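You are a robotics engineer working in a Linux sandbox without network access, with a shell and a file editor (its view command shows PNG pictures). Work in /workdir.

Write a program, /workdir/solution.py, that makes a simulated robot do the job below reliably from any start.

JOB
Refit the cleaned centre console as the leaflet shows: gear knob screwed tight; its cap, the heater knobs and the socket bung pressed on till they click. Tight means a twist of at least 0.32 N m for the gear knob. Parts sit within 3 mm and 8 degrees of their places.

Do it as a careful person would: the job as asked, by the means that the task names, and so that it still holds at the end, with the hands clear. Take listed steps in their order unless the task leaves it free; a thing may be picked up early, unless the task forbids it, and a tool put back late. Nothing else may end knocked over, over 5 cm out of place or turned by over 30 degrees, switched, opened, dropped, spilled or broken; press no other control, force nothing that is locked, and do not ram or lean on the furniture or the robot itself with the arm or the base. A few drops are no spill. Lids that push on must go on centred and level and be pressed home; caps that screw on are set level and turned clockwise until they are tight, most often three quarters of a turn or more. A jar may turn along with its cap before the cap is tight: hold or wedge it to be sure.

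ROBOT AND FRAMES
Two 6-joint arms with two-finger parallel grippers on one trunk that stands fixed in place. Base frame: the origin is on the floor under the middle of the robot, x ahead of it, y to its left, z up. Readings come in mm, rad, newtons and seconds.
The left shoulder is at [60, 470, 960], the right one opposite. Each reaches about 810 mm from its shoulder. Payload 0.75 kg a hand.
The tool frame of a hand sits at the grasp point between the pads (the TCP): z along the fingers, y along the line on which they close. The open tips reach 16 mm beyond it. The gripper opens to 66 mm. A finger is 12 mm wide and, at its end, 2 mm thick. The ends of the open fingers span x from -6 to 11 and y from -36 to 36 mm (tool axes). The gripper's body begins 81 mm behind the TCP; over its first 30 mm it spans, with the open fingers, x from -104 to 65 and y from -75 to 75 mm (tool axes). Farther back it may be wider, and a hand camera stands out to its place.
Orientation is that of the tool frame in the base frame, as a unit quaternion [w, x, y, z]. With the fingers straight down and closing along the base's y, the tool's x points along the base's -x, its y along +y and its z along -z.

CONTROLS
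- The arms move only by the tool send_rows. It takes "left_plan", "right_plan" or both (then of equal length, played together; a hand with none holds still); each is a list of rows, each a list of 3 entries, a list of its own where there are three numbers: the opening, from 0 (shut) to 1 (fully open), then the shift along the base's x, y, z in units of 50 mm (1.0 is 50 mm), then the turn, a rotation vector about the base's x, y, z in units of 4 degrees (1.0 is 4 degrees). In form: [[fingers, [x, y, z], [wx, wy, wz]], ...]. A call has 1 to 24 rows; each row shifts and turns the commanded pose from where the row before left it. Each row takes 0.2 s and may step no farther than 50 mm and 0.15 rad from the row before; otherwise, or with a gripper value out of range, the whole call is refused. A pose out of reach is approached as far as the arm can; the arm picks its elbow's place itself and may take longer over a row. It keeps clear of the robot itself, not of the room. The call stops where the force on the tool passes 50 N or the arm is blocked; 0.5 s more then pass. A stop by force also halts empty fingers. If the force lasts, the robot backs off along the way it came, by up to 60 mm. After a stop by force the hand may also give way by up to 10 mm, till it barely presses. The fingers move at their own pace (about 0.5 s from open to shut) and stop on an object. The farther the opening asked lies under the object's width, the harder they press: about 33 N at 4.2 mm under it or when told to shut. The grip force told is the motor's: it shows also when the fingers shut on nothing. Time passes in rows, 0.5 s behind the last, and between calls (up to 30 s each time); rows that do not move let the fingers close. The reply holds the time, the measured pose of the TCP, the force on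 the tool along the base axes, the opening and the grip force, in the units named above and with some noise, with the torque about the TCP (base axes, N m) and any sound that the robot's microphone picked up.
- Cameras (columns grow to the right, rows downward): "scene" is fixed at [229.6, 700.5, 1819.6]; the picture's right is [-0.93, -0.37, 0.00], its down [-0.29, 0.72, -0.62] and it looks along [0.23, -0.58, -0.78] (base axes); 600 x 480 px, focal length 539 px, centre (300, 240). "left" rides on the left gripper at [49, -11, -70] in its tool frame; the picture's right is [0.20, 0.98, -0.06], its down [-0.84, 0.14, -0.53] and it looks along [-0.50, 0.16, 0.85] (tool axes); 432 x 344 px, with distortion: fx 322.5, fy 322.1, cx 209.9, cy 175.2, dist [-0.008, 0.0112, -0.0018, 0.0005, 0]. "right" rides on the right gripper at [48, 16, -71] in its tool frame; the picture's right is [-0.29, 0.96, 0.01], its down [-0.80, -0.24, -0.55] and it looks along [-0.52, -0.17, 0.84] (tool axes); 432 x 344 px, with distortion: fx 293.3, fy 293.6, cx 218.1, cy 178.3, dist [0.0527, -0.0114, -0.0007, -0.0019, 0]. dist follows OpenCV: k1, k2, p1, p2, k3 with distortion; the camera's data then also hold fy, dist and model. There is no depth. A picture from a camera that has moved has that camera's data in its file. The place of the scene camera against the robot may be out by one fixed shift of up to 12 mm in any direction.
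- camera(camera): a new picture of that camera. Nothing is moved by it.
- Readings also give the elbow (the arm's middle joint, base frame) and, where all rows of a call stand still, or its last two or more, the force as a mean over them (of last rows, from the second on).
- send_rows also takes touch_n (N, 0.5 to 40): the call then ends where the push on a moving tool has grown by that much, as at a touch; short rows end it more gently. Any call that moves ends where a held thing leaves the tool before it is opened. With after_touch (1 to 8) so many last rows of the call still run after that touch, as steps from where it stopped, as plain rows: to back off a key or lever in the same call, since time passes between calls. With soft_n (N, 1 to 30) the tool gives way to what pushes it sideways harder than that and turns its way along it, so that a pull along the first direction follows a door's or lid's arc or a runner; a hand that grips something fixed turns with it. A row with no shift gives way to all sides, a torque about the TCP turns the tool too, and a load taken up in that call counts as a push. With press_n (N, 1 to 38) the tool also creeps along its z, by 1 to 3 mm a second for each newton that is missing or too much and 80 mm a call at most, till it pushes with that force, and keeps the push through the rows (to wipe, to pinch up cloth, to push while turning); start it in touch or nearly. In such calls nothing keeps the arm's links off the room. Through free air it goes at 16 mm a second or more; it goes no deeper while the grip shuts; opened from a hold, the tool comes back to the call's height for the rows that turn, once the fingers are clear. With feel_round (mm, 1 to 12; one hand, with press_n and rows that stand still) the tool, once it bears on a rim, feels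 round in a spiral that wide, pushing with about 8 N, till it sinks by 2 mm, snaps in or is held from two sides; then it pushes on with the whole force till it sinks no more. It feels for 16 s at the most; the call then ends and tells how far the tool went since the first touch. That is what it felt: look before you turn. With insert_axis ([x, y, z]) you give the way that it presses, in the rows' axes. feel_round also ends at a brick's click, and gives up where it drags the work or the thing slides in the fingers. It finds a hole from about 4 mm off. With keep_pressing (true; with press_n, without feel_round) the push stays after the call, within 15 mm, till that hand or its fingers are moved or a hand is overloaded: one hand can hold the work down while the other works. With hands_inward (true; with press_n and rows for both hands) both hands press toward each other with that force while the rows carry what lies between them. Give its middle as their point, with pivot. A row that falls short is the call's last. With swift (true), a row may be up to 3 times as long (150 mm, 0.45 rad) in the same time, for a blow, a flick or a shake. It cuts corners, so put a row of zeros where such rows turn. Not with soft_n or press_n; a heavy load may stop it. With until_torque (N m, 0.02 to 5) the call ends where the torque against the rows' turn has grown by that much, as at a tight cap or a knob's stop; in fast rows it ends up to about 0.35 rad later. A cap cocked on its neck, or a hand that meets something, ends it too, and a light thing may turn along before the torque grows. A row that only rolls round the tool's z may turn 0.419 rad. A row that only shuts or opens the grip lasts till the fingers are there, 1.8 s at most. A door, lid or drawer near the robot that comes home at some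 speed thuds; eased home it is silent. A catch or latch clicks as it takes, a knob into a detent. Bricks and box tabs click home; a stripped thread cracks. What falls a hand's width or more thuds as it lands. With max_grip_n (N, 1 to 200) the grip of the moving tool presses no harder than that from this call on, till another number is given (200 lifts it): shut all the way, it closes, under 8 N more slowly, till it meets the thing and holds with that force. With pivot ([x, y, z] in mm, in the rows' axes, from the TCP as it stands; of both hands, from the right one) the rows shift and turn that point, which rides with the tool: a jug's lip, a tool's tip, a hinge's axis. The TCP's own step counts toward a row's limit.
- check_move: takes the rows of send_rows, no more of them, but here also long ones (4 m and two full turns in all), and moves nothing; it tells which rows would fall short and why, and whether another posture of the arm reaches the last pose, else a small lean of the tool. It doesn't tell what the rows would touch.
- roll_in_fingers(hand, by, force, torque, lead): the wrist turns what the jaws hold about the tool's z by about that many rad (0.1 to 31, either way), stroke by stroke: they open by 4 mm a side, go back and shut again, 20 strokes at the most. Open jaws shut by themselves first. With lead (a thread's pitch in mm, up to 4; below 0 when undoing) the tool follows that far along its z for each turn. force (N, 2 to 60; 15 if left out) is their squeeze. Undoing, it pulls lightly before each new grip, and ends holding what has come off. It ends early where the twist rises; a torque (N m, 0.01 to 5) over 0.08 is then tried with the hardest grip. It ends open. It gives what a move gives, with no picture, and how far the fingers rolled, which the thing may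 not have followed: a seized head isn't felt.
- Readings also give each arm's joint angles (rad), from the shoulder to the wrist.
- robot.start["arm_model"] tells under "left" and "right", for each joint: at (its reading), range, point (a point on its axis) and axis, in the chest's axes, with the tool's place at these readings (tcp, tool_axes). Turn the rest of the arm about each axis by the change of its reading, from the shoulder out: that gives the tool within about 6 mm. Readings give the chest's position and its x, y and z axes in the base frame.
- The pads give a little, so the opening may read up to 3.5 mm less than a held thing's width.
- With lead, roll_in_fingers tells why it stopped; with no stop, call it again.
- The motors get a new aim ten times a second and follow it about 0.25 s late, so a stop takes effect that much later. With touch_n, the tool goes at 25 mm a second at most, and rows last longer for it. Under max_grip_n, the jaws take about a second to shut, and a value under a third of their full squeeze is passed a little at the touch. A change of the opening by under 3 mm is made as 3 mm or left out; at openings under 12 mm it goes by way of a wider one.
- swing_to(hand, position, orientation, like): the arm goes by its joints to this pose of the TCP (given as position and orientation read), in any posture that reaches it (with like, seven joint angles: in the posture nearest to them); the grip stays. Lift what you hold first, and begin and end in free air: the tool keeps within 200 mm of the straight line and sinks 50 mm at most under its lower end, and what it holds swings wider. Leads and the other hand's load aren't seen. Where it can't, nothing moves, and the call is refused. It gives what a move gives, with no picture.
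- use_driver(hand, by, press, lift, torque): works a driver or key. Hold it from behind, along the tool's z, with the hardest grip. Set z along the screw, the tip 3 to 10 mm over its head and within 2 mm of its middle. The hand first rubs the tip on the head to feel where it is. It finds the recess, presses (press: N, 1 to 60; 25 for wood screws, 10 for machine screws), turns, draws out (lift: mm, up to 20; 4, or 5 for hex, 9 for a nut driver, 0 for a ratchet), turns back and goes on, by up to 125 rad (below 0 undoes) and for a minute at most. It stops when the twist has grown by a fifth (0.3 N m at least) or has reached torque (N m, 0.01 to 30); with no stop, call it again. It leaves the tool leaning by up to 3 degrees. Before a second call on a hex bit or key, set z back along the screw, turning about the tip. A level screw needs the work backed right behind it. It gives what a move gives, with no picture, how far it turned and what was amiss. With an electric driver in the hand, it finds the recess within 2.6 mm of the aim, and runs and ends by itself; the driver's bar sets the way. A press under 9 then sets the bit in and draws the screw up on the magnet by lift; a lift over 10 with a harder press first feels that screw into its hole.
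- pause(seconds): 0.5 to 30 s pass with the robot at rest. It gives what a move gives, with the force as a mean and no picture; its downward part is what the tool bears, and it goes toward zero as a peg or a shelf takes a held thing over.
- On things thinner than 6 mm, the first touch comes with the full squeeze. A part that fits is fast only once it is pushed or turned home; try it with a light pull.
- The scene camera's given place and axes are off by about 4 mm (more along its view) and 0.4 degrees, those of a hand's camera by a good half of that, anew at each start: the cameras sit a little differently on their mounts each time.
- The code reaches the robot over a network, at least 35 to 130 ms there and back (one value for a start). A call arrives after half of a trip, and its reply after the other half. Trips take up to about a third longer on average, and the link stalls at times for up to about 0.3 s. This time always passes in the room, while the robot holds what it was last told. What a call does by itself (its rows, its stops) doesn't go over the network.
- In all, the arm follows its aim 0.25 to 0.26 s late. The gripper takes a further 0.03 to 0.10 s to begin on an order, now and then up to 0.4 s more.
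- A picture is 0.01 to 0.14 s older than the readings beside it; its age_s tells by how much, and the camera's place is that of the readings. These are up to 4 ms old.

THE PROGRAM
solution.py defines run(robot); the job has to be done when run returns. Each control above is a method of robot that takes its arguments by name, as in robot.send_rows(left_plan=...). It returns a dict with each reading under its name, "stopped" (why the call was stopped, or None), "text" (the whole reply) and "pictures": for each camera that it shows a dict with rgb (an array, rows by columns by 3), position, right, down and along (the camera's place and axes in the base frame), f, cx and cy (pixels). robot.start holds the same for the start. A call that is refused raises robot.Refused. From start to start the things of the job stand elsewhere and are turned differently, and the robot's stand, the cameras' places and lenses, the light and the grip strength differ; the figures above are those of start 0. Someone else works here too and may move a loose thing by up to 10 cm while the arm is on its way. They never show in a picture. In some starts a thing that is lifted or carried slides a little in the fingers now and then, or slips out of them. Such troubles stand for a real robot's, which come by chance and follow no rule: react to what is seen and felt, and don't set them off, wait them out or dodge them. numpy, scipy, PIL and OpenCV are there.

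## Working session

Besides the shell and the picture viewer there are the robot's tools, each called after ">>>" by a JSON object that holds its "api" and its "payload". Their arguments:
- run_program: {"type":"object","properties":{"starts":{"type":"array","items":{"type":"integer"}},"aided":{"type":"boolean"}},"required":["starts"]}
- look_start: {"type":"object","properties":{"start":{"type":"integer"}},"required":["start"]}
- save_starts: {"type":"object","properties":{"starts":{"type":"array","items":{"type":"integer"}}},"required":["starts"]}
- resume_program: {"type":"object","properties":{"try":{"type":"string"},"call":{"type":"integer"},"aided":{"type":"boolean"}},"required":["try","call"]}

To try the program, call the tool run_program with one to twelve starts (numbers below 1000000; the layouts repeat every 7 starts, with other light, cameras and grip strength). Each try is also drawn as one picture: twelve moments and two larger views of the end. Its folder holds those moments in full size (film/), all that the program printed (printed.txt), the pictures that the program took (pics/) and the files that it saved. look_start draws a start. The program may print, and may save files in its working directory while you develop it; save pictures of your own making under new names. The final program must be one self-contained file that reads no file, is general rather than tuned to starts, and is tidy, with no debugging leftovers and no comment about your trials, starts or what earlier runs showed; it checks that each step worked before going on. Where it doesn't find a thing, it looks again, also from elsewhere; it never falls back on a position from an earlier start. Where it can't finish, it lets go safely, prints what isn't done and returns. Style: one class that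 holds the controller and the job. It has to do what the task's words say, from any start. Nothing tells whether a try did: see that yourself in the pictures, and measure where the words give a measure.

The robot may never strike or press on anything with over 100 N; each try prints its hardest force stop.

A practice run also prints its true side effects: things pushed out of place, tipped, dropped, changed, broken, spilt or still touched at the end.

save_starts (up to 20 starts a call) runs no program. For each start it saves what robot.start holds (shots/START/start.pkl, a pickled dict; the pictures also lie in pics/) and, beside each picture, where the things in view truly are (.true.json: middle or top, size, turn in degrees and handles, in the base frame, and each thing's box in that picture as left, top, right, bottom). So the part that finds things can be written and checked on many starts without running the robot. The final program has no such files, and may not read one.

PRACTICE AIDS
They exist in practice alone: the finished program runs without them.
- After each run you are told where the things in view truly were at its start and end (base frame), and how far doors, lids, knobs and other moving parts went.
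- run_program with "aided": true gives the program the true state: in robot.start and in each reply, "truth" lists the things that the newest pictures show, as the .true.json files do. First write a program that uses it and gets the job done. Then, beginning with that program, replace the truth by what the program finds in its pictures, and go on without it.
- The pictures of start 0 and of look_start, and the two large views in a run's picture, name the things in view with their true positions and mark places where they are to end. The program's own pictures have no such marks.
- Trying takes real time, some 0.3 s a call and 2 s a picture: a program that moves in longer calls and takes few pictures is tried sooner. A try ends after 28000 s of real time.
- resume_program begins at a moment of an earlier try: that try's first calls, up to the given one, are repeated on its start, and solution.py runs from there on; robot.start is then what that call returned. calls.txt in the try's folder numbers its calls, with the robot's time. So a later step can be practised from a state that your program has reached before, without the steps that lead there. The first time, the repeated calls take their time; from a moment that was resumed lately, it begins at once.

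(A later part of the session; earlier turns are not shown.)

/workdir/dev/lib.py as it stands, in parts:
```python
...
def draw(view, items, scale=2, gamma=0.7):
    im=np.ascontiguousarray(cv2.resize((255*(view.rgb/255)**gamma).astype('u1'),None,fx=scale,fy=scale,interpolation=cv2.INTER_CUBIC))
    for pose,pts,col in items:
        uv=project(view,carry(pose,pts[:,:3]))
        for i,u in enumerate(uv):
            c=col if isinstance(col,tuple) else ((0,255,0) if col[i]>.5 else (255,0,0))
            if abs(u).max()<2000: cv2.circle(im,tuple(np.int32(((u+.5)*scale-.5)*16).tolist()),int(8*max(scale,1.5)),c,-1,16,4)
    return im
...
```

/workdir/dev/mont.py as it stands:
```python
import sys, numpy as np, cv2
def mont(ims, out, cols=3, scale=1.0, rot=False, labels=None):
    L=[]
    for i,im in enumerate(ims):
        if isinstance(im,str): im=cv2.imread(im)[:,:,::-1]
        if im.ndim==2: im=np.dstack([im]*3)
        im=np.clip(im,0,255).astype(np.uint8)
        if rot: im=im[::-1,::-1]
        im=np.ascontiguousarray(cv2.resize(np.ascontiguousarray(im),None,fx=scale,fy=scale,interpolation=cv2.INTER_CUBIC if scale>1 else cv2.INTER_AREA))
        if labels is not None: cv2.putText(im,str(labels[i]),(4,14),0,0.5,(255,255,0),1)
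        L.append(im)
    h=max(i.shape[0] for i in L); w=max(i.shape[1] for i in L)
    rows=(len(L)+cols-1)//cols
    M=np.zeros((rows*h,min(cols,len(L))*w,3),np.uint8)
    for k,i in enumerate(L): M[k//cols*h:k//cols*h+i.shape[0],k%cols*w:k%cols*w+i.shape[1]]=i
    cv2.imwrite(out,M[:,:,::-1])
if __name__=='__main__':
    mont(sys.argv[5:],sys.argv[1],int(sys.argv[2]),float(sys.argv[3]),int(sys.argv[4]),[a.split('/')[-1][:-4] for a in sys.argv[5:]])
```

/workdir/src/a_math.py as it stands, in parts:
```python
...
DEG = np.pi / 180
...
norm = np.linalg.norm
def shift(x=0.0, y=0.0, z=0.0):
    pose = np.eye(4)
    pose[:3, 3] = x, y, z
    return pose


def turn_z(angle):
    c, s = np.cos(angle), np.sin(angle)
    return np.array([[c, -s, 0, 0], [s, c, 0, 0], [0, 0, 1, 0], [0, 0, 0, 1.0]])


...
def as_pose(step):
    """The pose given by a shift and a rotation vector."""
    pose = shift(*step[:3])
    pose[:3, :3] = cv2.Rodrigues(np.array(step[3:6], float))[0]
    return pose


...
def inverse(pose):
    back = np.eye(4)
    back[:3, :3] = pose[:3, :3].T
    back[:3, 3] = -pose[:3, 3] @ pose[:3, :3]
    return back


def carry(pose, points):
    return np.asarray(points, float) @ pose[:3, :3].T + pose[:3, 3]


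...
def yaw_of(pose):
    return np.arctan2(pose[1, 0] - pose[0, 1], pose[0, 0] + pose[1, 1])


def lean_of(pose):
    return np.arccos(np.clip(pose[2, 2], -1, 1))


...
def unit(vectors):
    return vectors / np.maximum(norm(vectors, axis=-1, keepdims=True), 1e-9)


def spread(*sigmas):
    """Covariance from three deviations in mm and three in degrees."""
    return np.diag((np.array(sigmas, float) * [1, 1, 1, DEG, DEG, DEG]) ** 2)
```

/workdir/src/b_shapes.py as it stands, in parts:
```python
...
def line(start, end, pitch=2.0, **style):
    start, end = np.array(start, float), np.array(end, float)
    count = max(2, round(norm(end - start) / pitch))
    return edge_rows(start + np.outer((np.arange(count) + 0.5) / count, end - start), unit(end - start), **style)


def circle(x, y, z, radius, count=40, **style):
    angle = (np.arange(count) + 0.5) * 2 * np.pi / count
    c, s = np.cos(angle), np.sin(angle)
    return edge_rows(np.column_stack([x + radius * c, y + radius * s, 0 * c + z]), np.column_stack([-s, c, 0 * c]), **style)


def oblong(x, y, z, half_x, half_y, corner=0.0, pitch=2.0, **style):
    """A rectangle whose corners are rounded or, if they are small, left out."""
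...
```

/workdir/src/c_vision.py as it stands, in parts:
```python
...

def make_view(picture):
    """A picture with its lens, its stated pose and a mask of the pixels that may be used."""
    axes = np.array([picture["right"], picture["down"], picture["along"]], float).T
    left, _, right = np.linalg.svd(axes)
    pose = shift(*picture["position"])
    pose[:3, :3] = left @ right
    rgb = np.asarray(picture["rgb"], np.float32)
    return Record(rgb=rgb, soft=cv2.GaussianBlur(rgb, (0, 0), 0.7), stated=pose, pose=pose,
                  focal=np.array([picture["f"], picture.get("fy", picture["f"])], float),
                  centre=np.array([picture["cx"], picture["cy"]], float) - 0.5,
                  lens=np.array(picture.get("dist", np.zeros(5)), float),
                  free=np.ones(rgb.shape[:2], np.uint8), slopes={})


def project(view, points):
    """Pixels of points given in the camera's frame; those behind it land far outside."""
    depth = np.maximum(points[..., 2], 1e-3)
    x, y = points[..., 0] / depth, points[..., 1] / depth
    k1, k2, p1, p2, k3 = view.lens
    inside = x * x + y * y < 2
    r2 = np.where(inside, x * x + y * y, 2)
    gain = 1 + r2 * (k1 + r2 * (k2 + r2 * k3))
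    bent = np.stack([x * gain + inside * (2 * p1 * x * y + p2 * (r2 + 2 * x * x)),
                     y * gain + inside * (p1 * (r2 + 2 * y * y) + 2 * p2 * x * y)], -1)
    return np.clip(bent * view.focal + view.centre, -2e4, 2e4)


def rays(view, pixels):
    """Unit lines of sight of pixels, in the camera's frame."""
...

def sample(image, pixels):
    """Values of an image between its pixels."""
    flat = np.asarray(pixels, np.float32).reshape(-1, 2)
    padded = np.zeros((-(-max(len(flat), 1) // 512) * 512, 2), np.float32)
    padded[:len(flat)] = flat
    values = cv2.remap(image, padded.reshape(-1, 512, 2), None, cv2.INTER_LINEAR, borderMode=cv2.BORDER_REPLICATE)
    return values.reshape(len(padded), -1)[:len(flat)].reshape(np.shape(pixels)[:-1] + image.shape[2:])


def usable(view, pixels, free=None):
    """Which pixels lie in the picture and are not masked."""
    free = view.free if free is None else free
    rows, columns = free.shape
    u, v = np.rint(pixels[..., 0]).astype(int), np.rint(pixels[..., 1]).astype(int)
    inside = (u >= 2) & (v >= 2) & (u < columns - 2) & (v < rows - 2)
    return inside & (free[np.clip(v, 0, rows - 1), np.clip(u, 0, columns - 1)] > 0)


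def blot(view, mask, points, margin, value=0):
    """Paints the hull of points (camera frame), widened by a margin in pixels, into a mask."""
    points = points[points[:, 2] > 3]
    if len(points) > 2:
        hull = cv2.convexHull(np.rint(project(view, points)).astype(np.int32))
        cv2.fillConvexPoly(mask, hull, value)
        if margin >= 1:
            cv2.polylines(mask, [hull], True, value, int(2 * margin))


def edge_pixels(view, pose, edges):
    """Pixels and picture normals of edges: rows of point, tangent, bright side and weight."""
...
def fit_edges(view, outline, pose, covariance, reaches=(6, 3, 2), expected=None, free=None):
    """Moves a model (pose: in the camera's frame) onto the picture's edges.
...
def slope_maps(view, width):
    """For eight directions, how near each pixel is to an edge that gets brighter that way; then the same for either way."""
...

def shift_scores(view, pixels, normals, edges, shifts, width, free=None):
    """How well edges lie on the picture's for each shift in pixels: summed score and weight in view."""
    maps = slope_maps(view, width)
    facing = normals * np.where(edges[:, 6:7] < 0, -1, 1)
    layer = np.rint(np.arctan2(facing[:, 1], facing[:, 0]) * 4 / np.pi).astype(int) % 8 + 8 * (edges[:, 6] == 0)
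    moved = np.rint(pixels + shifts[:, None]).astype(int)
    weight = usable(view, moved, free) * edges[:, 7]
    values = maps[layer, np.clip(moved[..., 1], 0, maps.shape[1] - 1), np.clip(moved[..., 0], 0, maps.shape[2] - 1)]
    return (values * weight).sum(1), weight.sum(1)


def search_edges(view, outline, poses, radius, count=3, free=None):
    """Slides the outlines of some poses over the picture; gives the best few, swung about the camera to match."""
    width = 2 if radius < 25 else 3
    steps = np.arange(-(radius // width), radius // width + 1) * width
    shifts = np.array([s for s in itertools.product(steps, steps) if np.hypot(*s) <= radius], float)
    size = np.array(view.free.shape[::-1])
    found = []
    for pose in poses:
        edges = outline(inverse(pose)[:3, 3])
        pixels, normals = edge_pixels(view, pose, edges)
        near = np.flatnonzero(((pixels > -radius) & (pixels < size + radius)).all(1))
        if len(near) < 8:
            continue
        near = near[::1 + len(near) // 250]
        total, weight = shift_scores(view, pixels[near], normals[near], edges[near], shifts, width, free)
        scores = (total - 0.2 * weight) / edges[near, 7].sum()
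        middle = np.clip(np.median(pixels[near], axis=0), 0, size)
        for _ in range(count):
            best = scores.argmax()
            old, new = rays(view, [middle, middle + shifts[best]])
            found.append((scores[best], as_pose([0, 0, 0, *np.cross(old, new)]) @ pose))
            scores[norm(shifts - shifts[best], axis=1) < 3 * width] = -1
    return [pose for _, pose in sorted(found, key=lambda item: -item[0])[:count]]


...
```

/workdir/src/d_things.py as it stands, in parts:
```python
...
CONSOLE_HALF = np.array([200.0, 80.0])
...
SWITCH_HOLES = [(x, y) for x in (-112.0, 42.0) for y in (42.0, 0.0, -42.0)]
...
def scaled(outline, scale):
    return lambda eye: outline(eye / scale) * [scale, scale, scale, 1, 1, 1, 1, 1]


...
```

View /workdir/tmp/m.png

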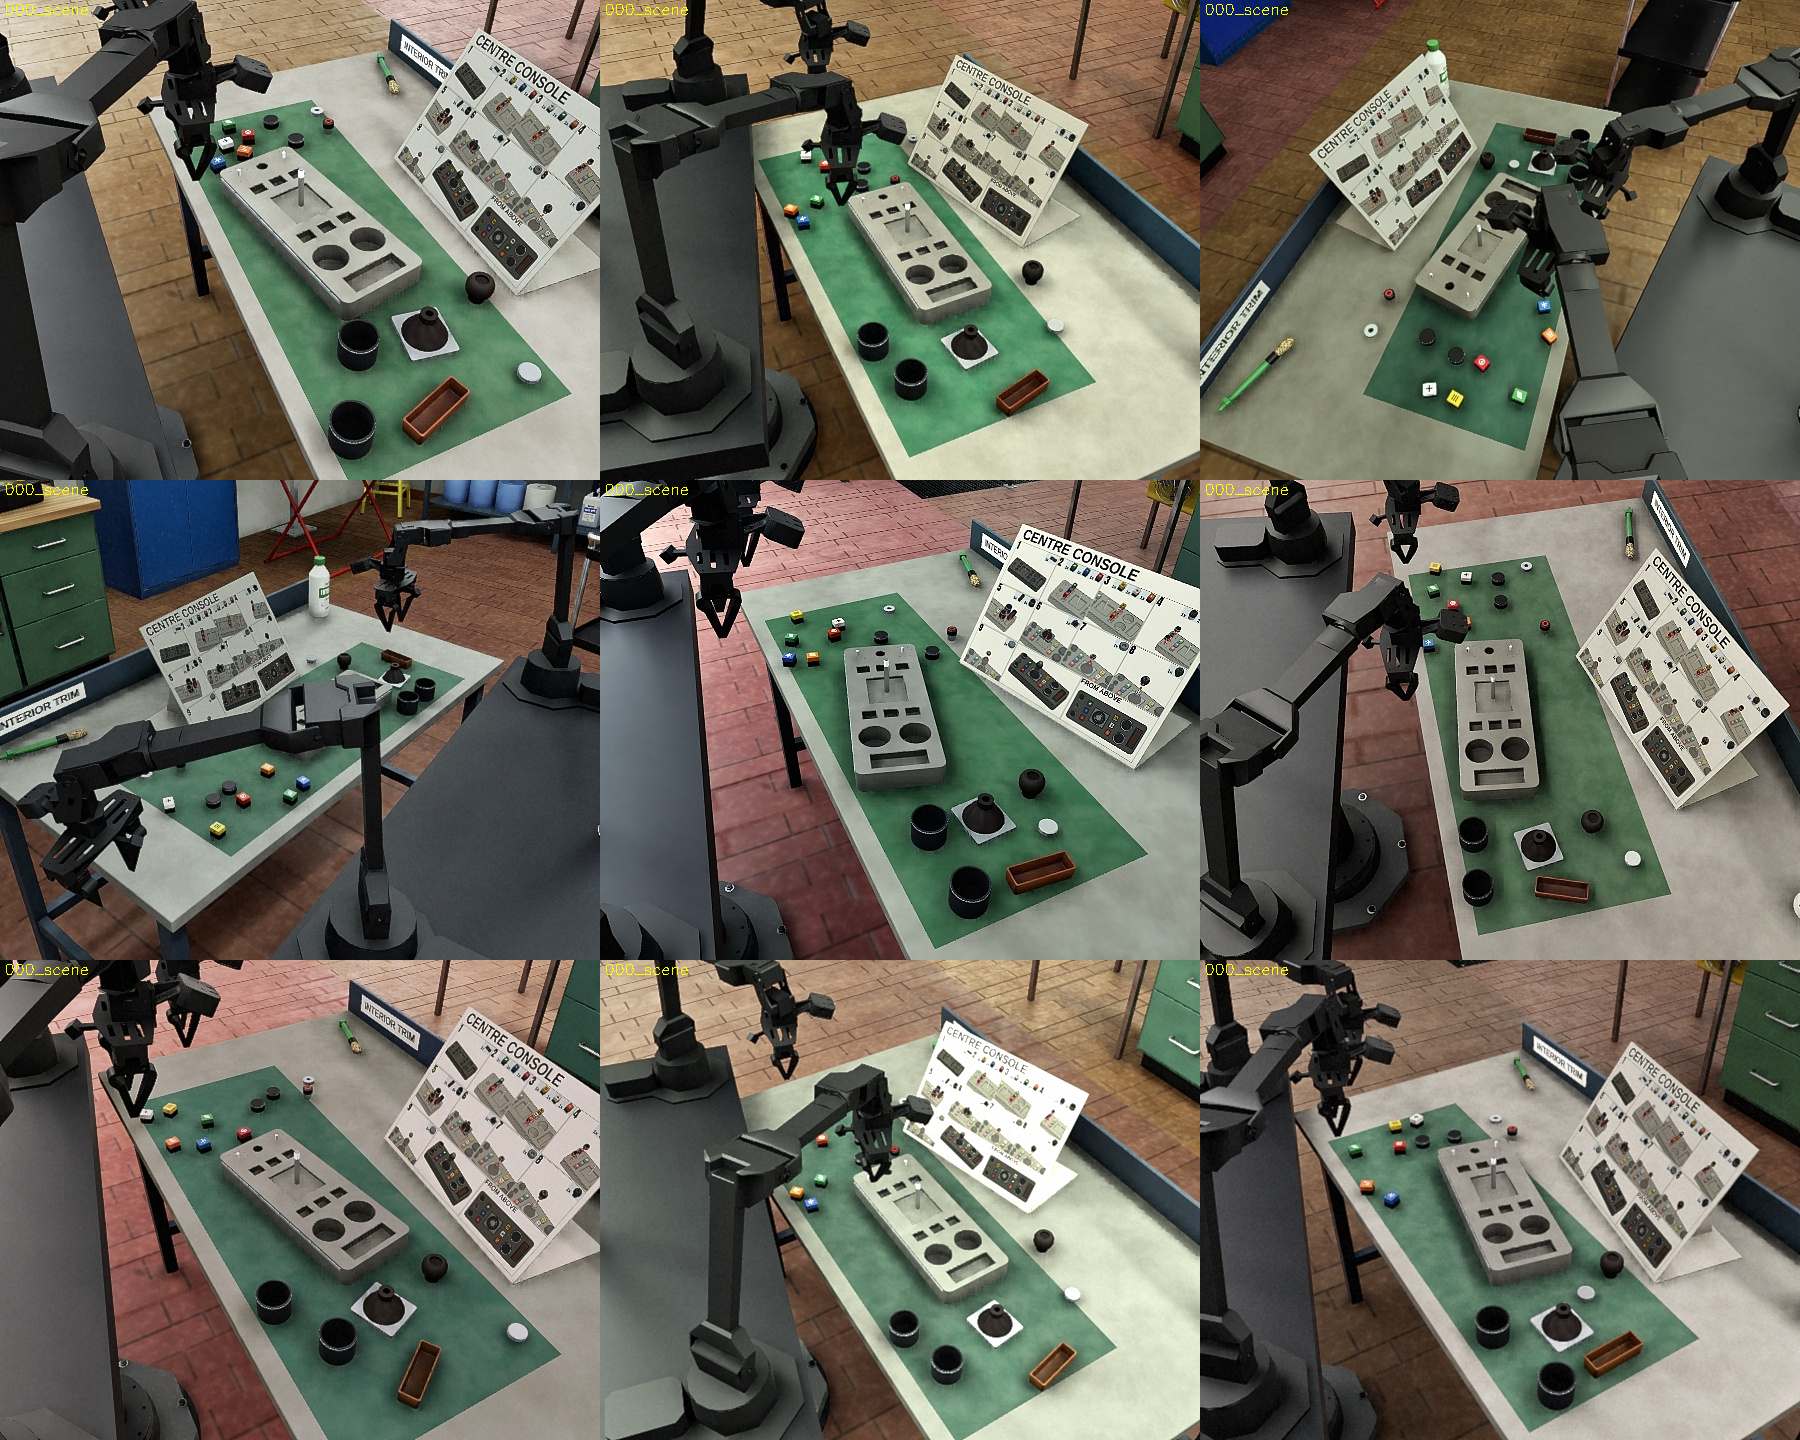

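```bash
cd /workdir && cat > tmp/leaf.py <<'EOF'
exec(open('/workdir/dev/lib.py').read())
from scipy.optimize import least_squares
C={8:np.array([(955,55),(1088,121),(1024,247),(907,146)])-[600,0],16:np.array([(1633,1042),(1758,1152),(1657,1283),(1560,1150)])-[1200,960],12:np.array([(1657,548),(1790,705),(1678,808),(1577,657)])-[1200,480],9:np.array([(1308,153),(1428,53),(1480,140),(1392,250)])-[1200,0]}
ims=[]
for s,c in C.items():
    r=pickle.load(open(f'shots/{s}/start.pkl','rb')); v=make_view(r['pictures']['scene'])
    t=json.load(open(glob.glob(f'/workdir/shots/{s}/pics/*scene*.true.json')[0])); z=t[0]['foot_top_z'][0]
    def P(x): return shift(x[0],x[1],z)@turn_z(x[2])@as_pose([0,0,0,x[3],0,0])
    def res(x): return (project(v,carry(inverse(v.pose)@P(x),[(-x[4]/2,x[5],0),(x[4]/2,x[5],0),(x[4]/2,0,0),(-x[4]/2,0,0)]))-c).ravel()
    o=least_squares(res,[750,0,-1.5,1,360,250]); x=o.x; print(s,x[:2].round(),(x[2:4]/DEG).round(1),x[4:].round(),abs(o.fun).max().round(1),t[0]['size'][0]/400)
    g=np.stack(np.meshgrid(np.linspace(-.55,.55,880)*x[4],np.linspace(1.05,-.05,660)*x[5],[0]),-1)[:,:,0]
    ims.append(sample(v.rgb,project(v,carry(inverse(v.pose)@P(x),g))))
mont(ims,'tmp/m.png',2)
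EOF
python tmp/leaf.py
```

```text
Traceback (most recent call last):
  File "/workdir/tmp/leaf.py", line 7, in <module>
    t=json.load(open(glob.glob(f'/workdir/shots/{s}/pics/*scene*.true.json')[0])); z=t[0]['foot_top_z'][0]
                                                                                     ~^^^
KeyError: 0
```

View /workdir/tmp/m.png

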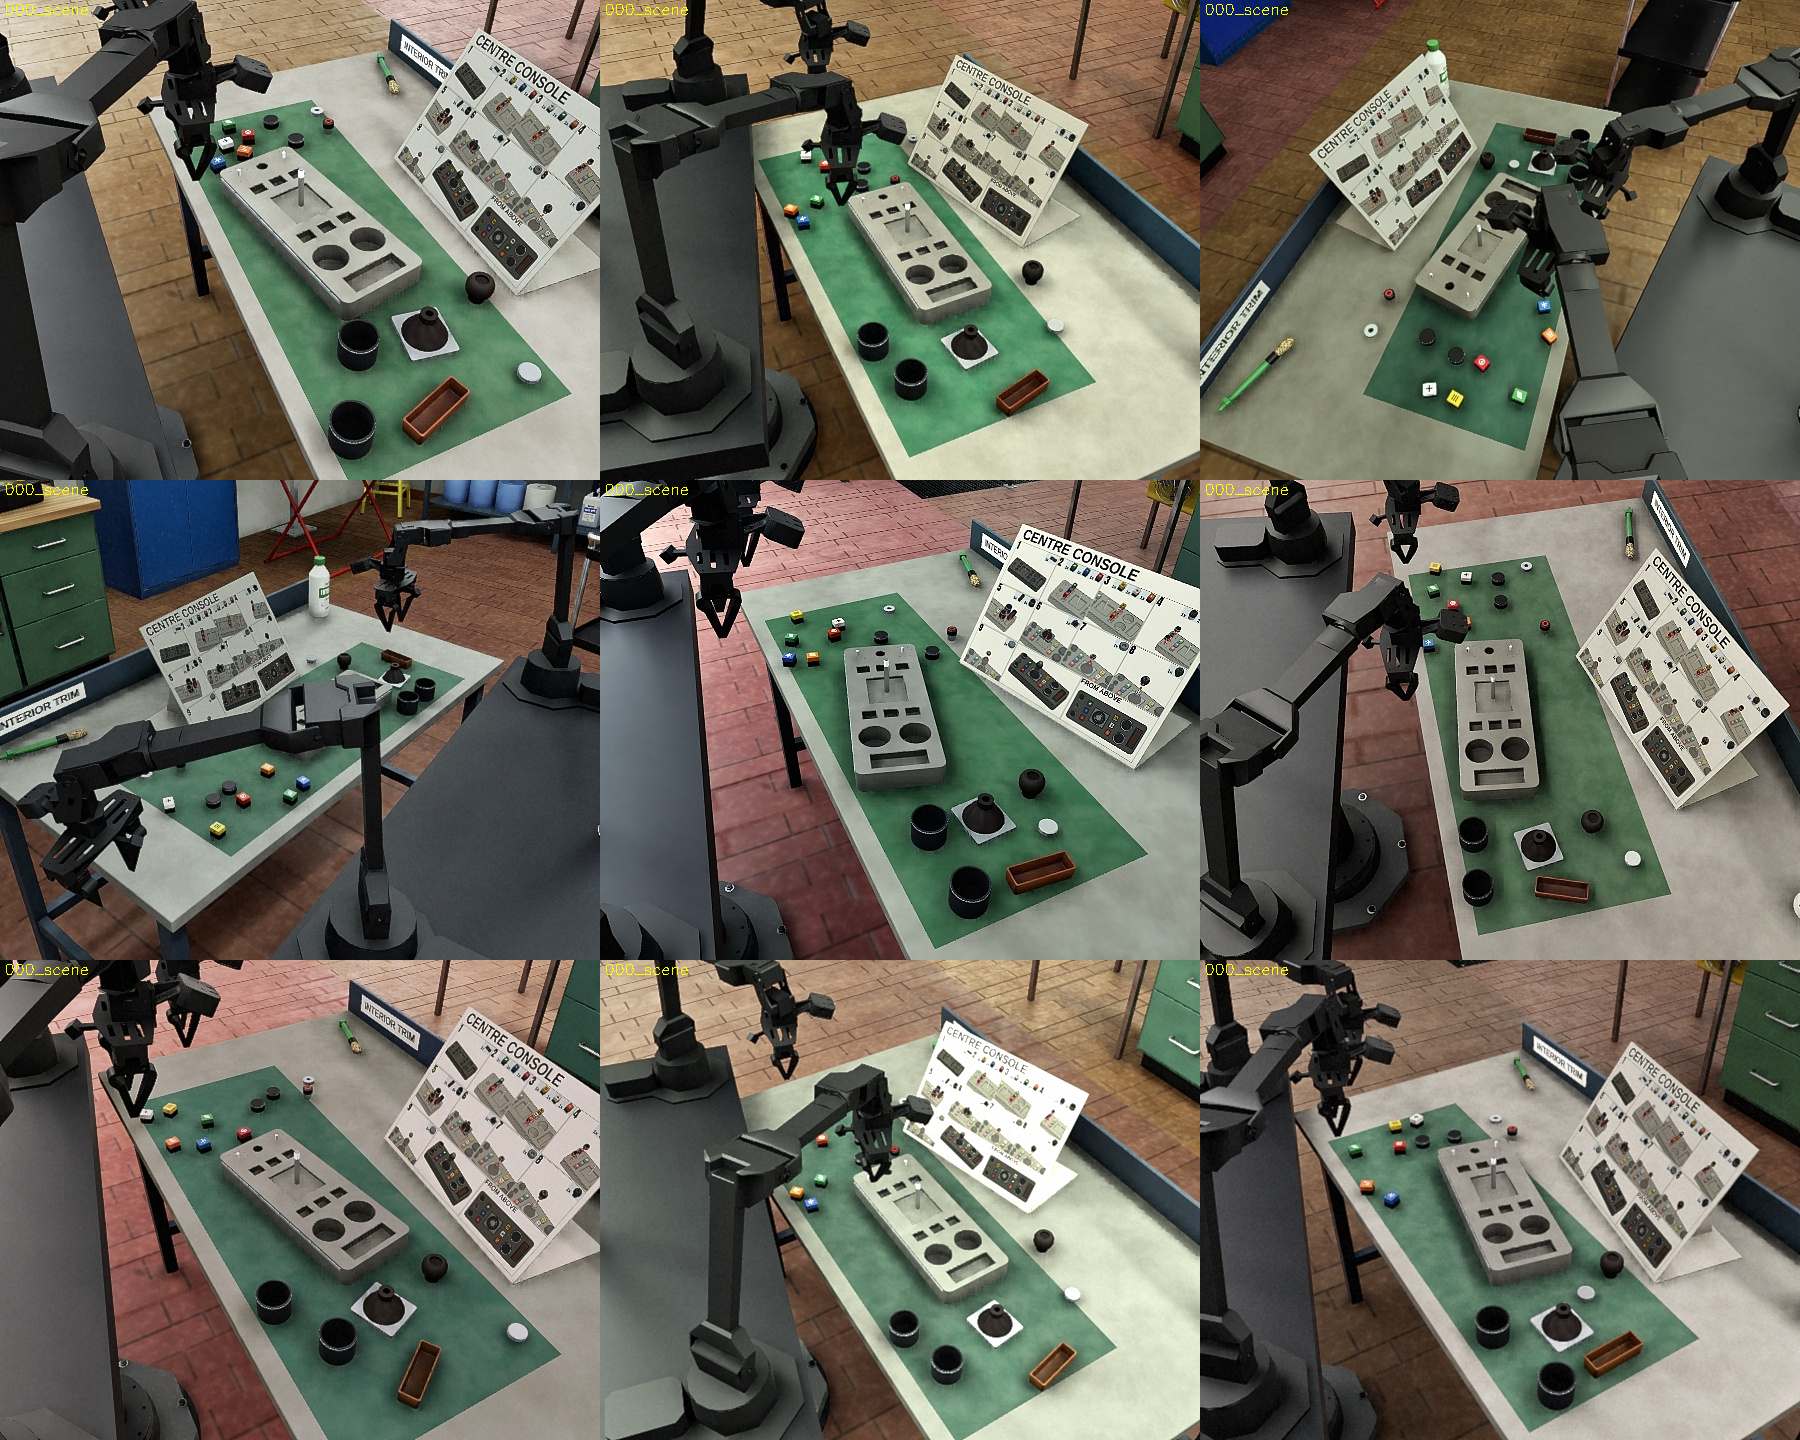

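```bash
cd /workdir && sed -i "s/\[0\])); z=t/[0]))['things']; z=t/; s/mont(ims,'tmp\/m.png',2)/mont(ims,'tmp\/m.png',2,0.7)/" tmp/leaf.py && rm tmp/m.png && python tmp/leaf.py
```

```text
8 [645.  41.] [-66.4  60. ] [442. 281.] 5.5 0.985
16 [ 791. -131.] [-86.8  59.6] [454. 309.] 1.6 1.0575
12 [772. -70.] [-71.2  60. ] [433. 311.] 0.7 0.97
9 [ 807. -159.] [-87.2  58.2] [473. 309.] 1.8 1.0575
```

View /workdir/tmp/m.png

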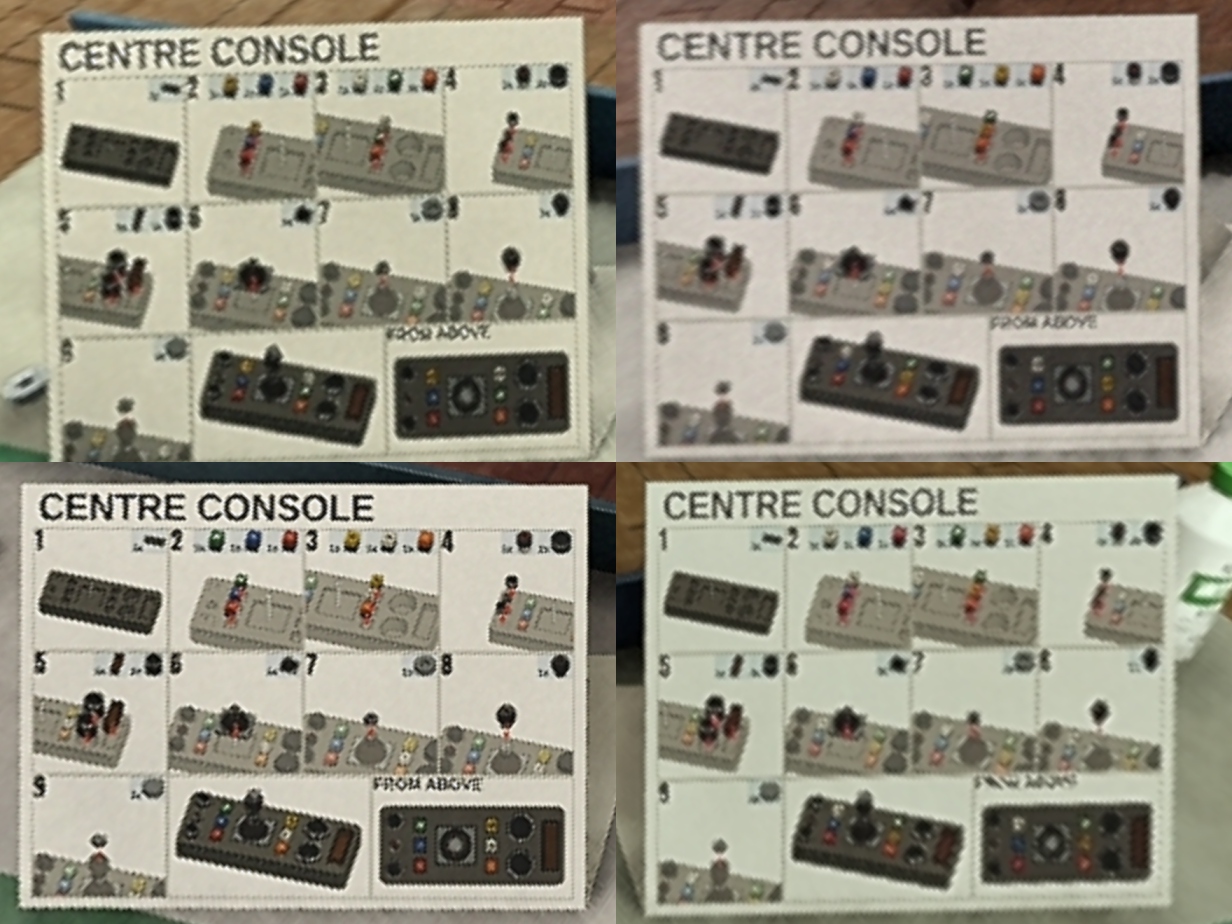

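```bash
cd /workdir && cp -r src tmp/src_v1 && python - <<'EOF'
import re
s=open('src/c_vision.py').read()
a=s.index('def make_view'); b=s.index('def sample')
s=s[:a]+'''def make_view(picture):
    """A picture freed of its lens's distortion, with its stated pose and a mask of the pixels that may be used."""
    left, _, right = np.linalg.svd(np.array([picture["right"], picture["down"], picture["along"]], float).T)
    pose = shift(*picture["position"])
    pose[:3, :3] = left @ right
    focal = np.array([picture["f"], picture.get("fy", picture["f"])], float)
    centre = np.array([picture["cx"], picture["cy"]], float) - 0.5
    matrix = np.array([[focal[0], 0, centre[0]], [0, focal[1], centre[1]], [0, 0, 1]])
    rgb = np.asarray(picture["rgb"], np.float32)
    source = cv2.initUndistortRectifyMap(matrix, np.array(picture.get("dist", np.zeros(5)), float), None, matrix,
                                         rgb.shape[1::-1], cv2.CV_32FC1)
    free = cv2.remap(np.ones(rgb.shape[:2], np.uint8), *source, cv2.INTER_NEAREST)
    rgb = np.clip(cv2.remap(rgb, *source, cv2.INTER_CUBIC, borderMode=cv2.BORDER_REPLICATE), 0, 255)
    return Record(rgb=rgb, soft=cv2.GaussianBlur(rgb, (0, 0), 0.7), stated=pose, pose=pose, focal=focal, centre=centre,
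                  free=cv2.erode(free, np.ones((5, 5)), borderValue=0), slopes={})


def project(view, points):
    """Pixels of points given in the camera's frame; those behind it land far outside."""
    return np.clip(points[..., :2] / np.maximum(points[..., 2:], 1e-3) * view.focal + view.centre, -2e4, 2e4)


def rays(view, pixels):
    """Unit lines of sight of pixels, in the camera's frame."""
    return unit(np.pad((np.array(pixels) - view.centre) / view.focal, ((0, 0), (0, 1)), constant_values=1))


'''+s[b:]
a=s.index('def usable'); b=s.index('def blot')
s=s[:a]+'''def cells(view, pixels):
    """Rows and columns of pixels; those outside the picture go to its border."""
    return tuple(np.clip(pixels[..., 1 - axis] + 0.5, 0, view.free.shape[axis] - 1).astype(int) for axis in (0, 1))


def usable(view, pixels, free=None):
    """Which pixels lie in the picture and are not masked."""
    return (view.free if free is None else free)[cells(view, pixels)] > 0


'''+s[b:]
a=s.index('def shift_scores'); b=s.index('def search_edges')
s=s[:a]+'''def match_edges(view, pixels, normals, edges, width, free=None):
    """For each row of pixels that the edges may have: how well they lie on the picture's, and how much of them is in view."""
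    facing = normals * np.where(edges[:, 6:7] < 0, -1, 1)
    layer = np.rint(np.arctan2(facing[:, 1], facing[:, 0]) * 4 / np.pi).astype(int) % 8 + 8 * (edges[:, 6] == 0)
    rows, columns = cells(view, pixels)
    shown, weight = (view.free if free is None else free)[rows, columns], edges[:, 7] / edges[:, 7].sum()
    return (slope_maps(view, width)[layer, rows, columns] * shown) @ weight, shown @ weight


def sweep(views, outline, rest, places, width):
    """How well a model matches the views at each of many places; rest is its pose at the origin."""
    total, seen = np.zeros((2, len(places)))
    tiles = places[:, 0] // 120 + 100 * (places[:, 1] // 120)
    for view, tile in itertools.product(views, np.unique(tiles)):
        inside = np.flatnonzero(tiles == tile)
        middle = places[inside].mean(0)
        pose, offsets = inverse(view.pose) @ shift(*middle) @ rest, (places[inside] - middle) @ view.pose[:3, :3]
        sharpness = min(view.focal[0] / norm(pose[:3, 3]), 1)
        if sharpness > view.least_sharpness and usable(view, project(view, pose[:3, 3] + offsets)).any():
            edges = outline(inverse(pose)[:3, 3])
            edges = edges[::1 + len(edges) // 90]
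            pixels = project(view, carry(pose, edges[:, :3]) + offsets[:, None])
            match, shown = match_edges(view, pixels, edge_pixels(view, pose, edges)[1], edges, width)
            total[inside] += sharpness * match
            seen[inside] += sharpness * shown
    return total / (seen + 0.15)


def best_places(views, outline, rests, places, width, count):
    """The few poses, well apart, at which a model matches the views best."""
    scores = np.array([sweep(views, outline, rest, places, width) for rest in rests])
    poses = []
    for _ in range(count):
        rest, place = np.unravel_index(scores.argmax(), scores.shape)
        poses.append(shift(*places[place]) @ rests[rest])
        scores[:, norm(places - places[place], axis=1) < 18] = -1
    return poses


'''+s[b:]
s=s.replace('''        total, weight = shift_scores(view, pixels[near], normals[near], edges[near], shifts, width, free)
        scores = (total - 0.2 * weight) / edges[near, 7].sum()
''','''        match, shown = match_edges(view, pixels[near] + shifts[:, None], normals[near], edges[near], width, free)
        scores = match - 0.2 * shown
''').replace("slopes={})","slopes={}, least_sharpness=0)")
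open('src/c_vision.py','w').write(s)

s=open('src/a_math.py').read()
s=s.rstrip()+'''


def grid(middle, half, pitch):
    """Level points in a rectangle round a middle."""
    x, y = np.meshgrid(*(np.arange(-reach, reach + 0.1, pitch) for reach in half))
    return np.column_stack([x.ravel(), y.ravel(), 0 * x.ravel()]) + middle


'''
open('src/a_math.py','w').write(s)

s=open('src/b_shapes.py').read()
s=s.replace('''def circle(x''','''def polygon(corners, pitch, **style):
    return np.vstack([line((*start, 0), (*end, 0), pitch, **style) for start, end in zip(corners, corners[1:] + corners[:1])])


def circle(x''',1)
open('src/b_shapes.py','w').write(s)

s=open('src/d_things.py').read()
s+='''# The leaflet is a board on a stand. Its frame is at the middle of its lower edge, with y up the sheet.
LEAFLET_HALF, LEAFLET_HEIGHT = 216.5, 311.0
LEAFLET_SLOPE = as_pose([0, 0, 0, 60 * DEG, 0, 0])
PLAN_MIDDLE, PLAN_SCALE = np.array([126.8, 43.6]), 0.36
PLAN_SWITCHES = PLAN_MIDDLE + PLAN_SCALE * np.array(SWITCH_HOLES)
PLAN_RIM = oblong(*PLAN_MIDDLE, 0, *PLAN_SCALE * CONSOLE_HALF, 5, 4, bright=-1)
PLAN_EDGES = np.vstack([PLAN_RIM] + [oblong(x, y, 0, 3.9, 4.6, 1, bright=1, weight=0.5) for x, y in PLAN_SWITCHES])
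LEAFLET_EDGES = np.vstack([PLAN_RIM, oblong(0, LEAFLET_HEIGHT / 2, 0, LEAFLET_HALF, LEAFLET_HEIGHT / 2, 0, 14, bright=1),
                           polygon([(-103, 42), (32, 10), (42, 59), (-94, 85)], 5, bright=-1),
                           polygon([(-208, 217), (-119, 198), (-113, 229), (-202, 246)], 5, bright=-1)])


'''
open('src/d_things.py','w').write(s)
EOF
cat > tmp/find.py <<'EOF'
exec(open('/workdir/dev/lib.py').read())
np.set_printoptions(precision=2,suppress=True,linewidth=200)
ims=[]
for s in range(20):
    r=pickle.load(open(f'shots/{s}/start.pkl','rb')); v=make_view(r['pictures']['scene'])
    t=json.load(open(glob.glob(f'/workdir/shots/{s}/pics/*scene*.true.json')[0]))['things'][0]
    t0=time.time(); fits=[]
    eye=v.pose[:3,3]
    for k in (.94,1,1.06):
        o=scaled(console_outline,k)
        for p in best_places([v],o,[turn_z(a*DEG) for a in range(-132,-47,4)],grid((530,-60,785),(170,290),7),3,2):
            f=fit_edges(v,o,inverse(v.pose)@p,spread(40,40,40,.5,.5,3),(5,3,2)); f.k=k; fits.append(f)
    f=max(fits,key=lambda f:f.support); P=v.pose@f.pose; g=(eye[2]-740)/(eye[2]-P[2,3]+45*f.k)
    t1=time.time()
    L=[fit_edges(v,lambda e:LEAFLET_EDGES,inverse(v.pose)@p,spread(20,20,20,2,3,2),(6,4,2)) for p in best_places([v],lambda e:LEAFLET_EDGES,[turn_z(a*DEG)@LEAFLET_SLOPE for a in range(-132,-47,4)],grid((770,-60,740),(230,290),7),3,3)]
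    l=max(L,key=lambda f:f.count); Q=v.pose@l.pose
    print(s,'%.2f %.2f'%(f.support,min(q.support for q in fits)),(eye+(P[:3,3]-eye)*g)[:2]-t['centre'][:2],'%.1f %.3f'%(yaw_of(P)/DEG-t['yaw'],f.k*g-t['size'][0]/400),'%.1fs'%(t1-t0),'| leaf',np.array([q.support for q in L]),Q[:3,3].round(),'%.0f %.1f'%(yaw_of(Q)/DEG,lean_of(Q)/DEG),t['foot_top_z'][0],'%.1fs'%(time.time()-t1))
    if s in(1,4,9,13): ims.append(draw(v,[(f.pose,f.edges,f.on_edge),(l.pose,l.edges,l.on_edge)],1.3))
mont(ims,'tmp/m.png',2)
EOF
python tmp/find.py
```

```text
0 0.92 0.36 [-12.36  -1.68] -0.2 0.001 2.1s | leaf [0.87 0.85 0.86] [ 789. -147.  755.] -92 59.7 741.0 0.7s
1 0.92 0.40 [  4.21 -41.38] -0.9 -0.029 2.1s | leaf [0.64 0.76 0.55] [669.  22. 699.] -64 61.7 731.0 0.7s
2 0.96 0.41 [25.21 -4.91] -0.2 -0.002 2.1s | leaf [0.84 0.68 0.6 ] [ 811. -153.  768.] -86 59.2 741.0 0.7s
3 0.92 0.39 [15.2  -6.74] -0.1 -0.006 2.2s | leaf [0.78 0.65 0.64] [ 718. -128.  751.] -89 59.8 735.0 0.7s
4 0.93 0.41 [ 6.33 18.9 ] 0.2 0.008 2.0s | leaf [0.82 0.64 0.68] [809. -79. 753.] -68 58.8 742.0 0.7s
5 0.93 0.42 [ 17.73 -12.62] -0.1 0.008 2.1s | leaf [0.8  0.72 0.71] [792. -75. 746.] -70 58.7 748.0 0.7s
6 0.77 0.37 [-2.    1.19] 0.4 -0.012 2.1s | leaf [0.86 0.86 0.84] [ 794. -125.  703.] -84 60.3 730.0 0.6s
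7 0.95 0.36 [ 5.66 -5.59] 0.1 0.009 2.2s | leaf [0.82 0.68 0.65] [ 808. -163.  756.] -92 58.7 741.0 0.7s
8 0.95 0.44 [-16.46 -35.33] -0.1 -0.024 2.1s | leaf [0.79 0.68 0.62] [649.  39. 701.] -64 60.4 731.0 0.7s
9 0.79 0.39 [ 2.86 -8.84] -0.2 -0.009 2.1s | leaf [0.86 0.86 0.77] [ 792. -137.  759.] -86 59.5 741.0 0.7s
10 0.45 0.38 [159.64  17.22] 3.7 -0.009 2.0s | leaf [0.81 0.81 0.8 ] [ 693. -108.  743.] -89 59.9 735.0 0.7s
11 0.95 0.44 [-5.63 -3.75] 0.3 -0.008 2.2s | leaf [0.82 0.7  0.71] [800. -91. 746.] -67 58.0 742.0 0.7s
12 0.95 0.48 [-3.9  -2.34] -0.0 0.012 2.2s | leaf [0.85 0.72 0.75] [771. -69. 746.] -71 59.2 748.0 0.8s
13 0.94 0.30 [ -9.55 -13.2 ] 0.2 -0.020 2.2s | leaf [0.82 0.73 0.52] [780. -75. 711.] -84 58.6 730.0 0.7s
14 0.91 0.38 [19.04  9.74] 0.1 -0.004 2.1s | leaf [0.86 0.87 0.63] [ 823. -141.  751.] -92 60.3 741.0 0.8s
15 0.93 0.34 [ -2.31 -11.98] -0.0 -0.020 2.2s | leaf [0.72 0.57 0.5 ] [665.  48. 703.] -64 61.5 731.0 0.7s
16 0.92 0.41 [-13.11 -11.6 ] 0.1 -0.018 1.9s | leaf [0.86 0.8  0.75] [ 780. -148.  752.] -85 59.1 741.0 0.7s
17 0.96 0.38 [10.24 -0.95] 0.2 -0.006 2.2s | leaf [0.78 0.64 0.65] [ 714. -123.  752.] -89 59.9 735.0 0.7s
18 0.94 0.41 [ 5.24 15.92] -0.0 0.010 2.1s | leaf [0.84 0.67 0.65] [809. -82. 754.] -68 58.6 742.0 0.7s
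19 0.94 0.40 [-17.05  14.6 ] 0.5 0.026 2.1s | leaf [0.78 0.67 0.67] [756. -63. 757.] -71 58.1 748.0 0.8s
```

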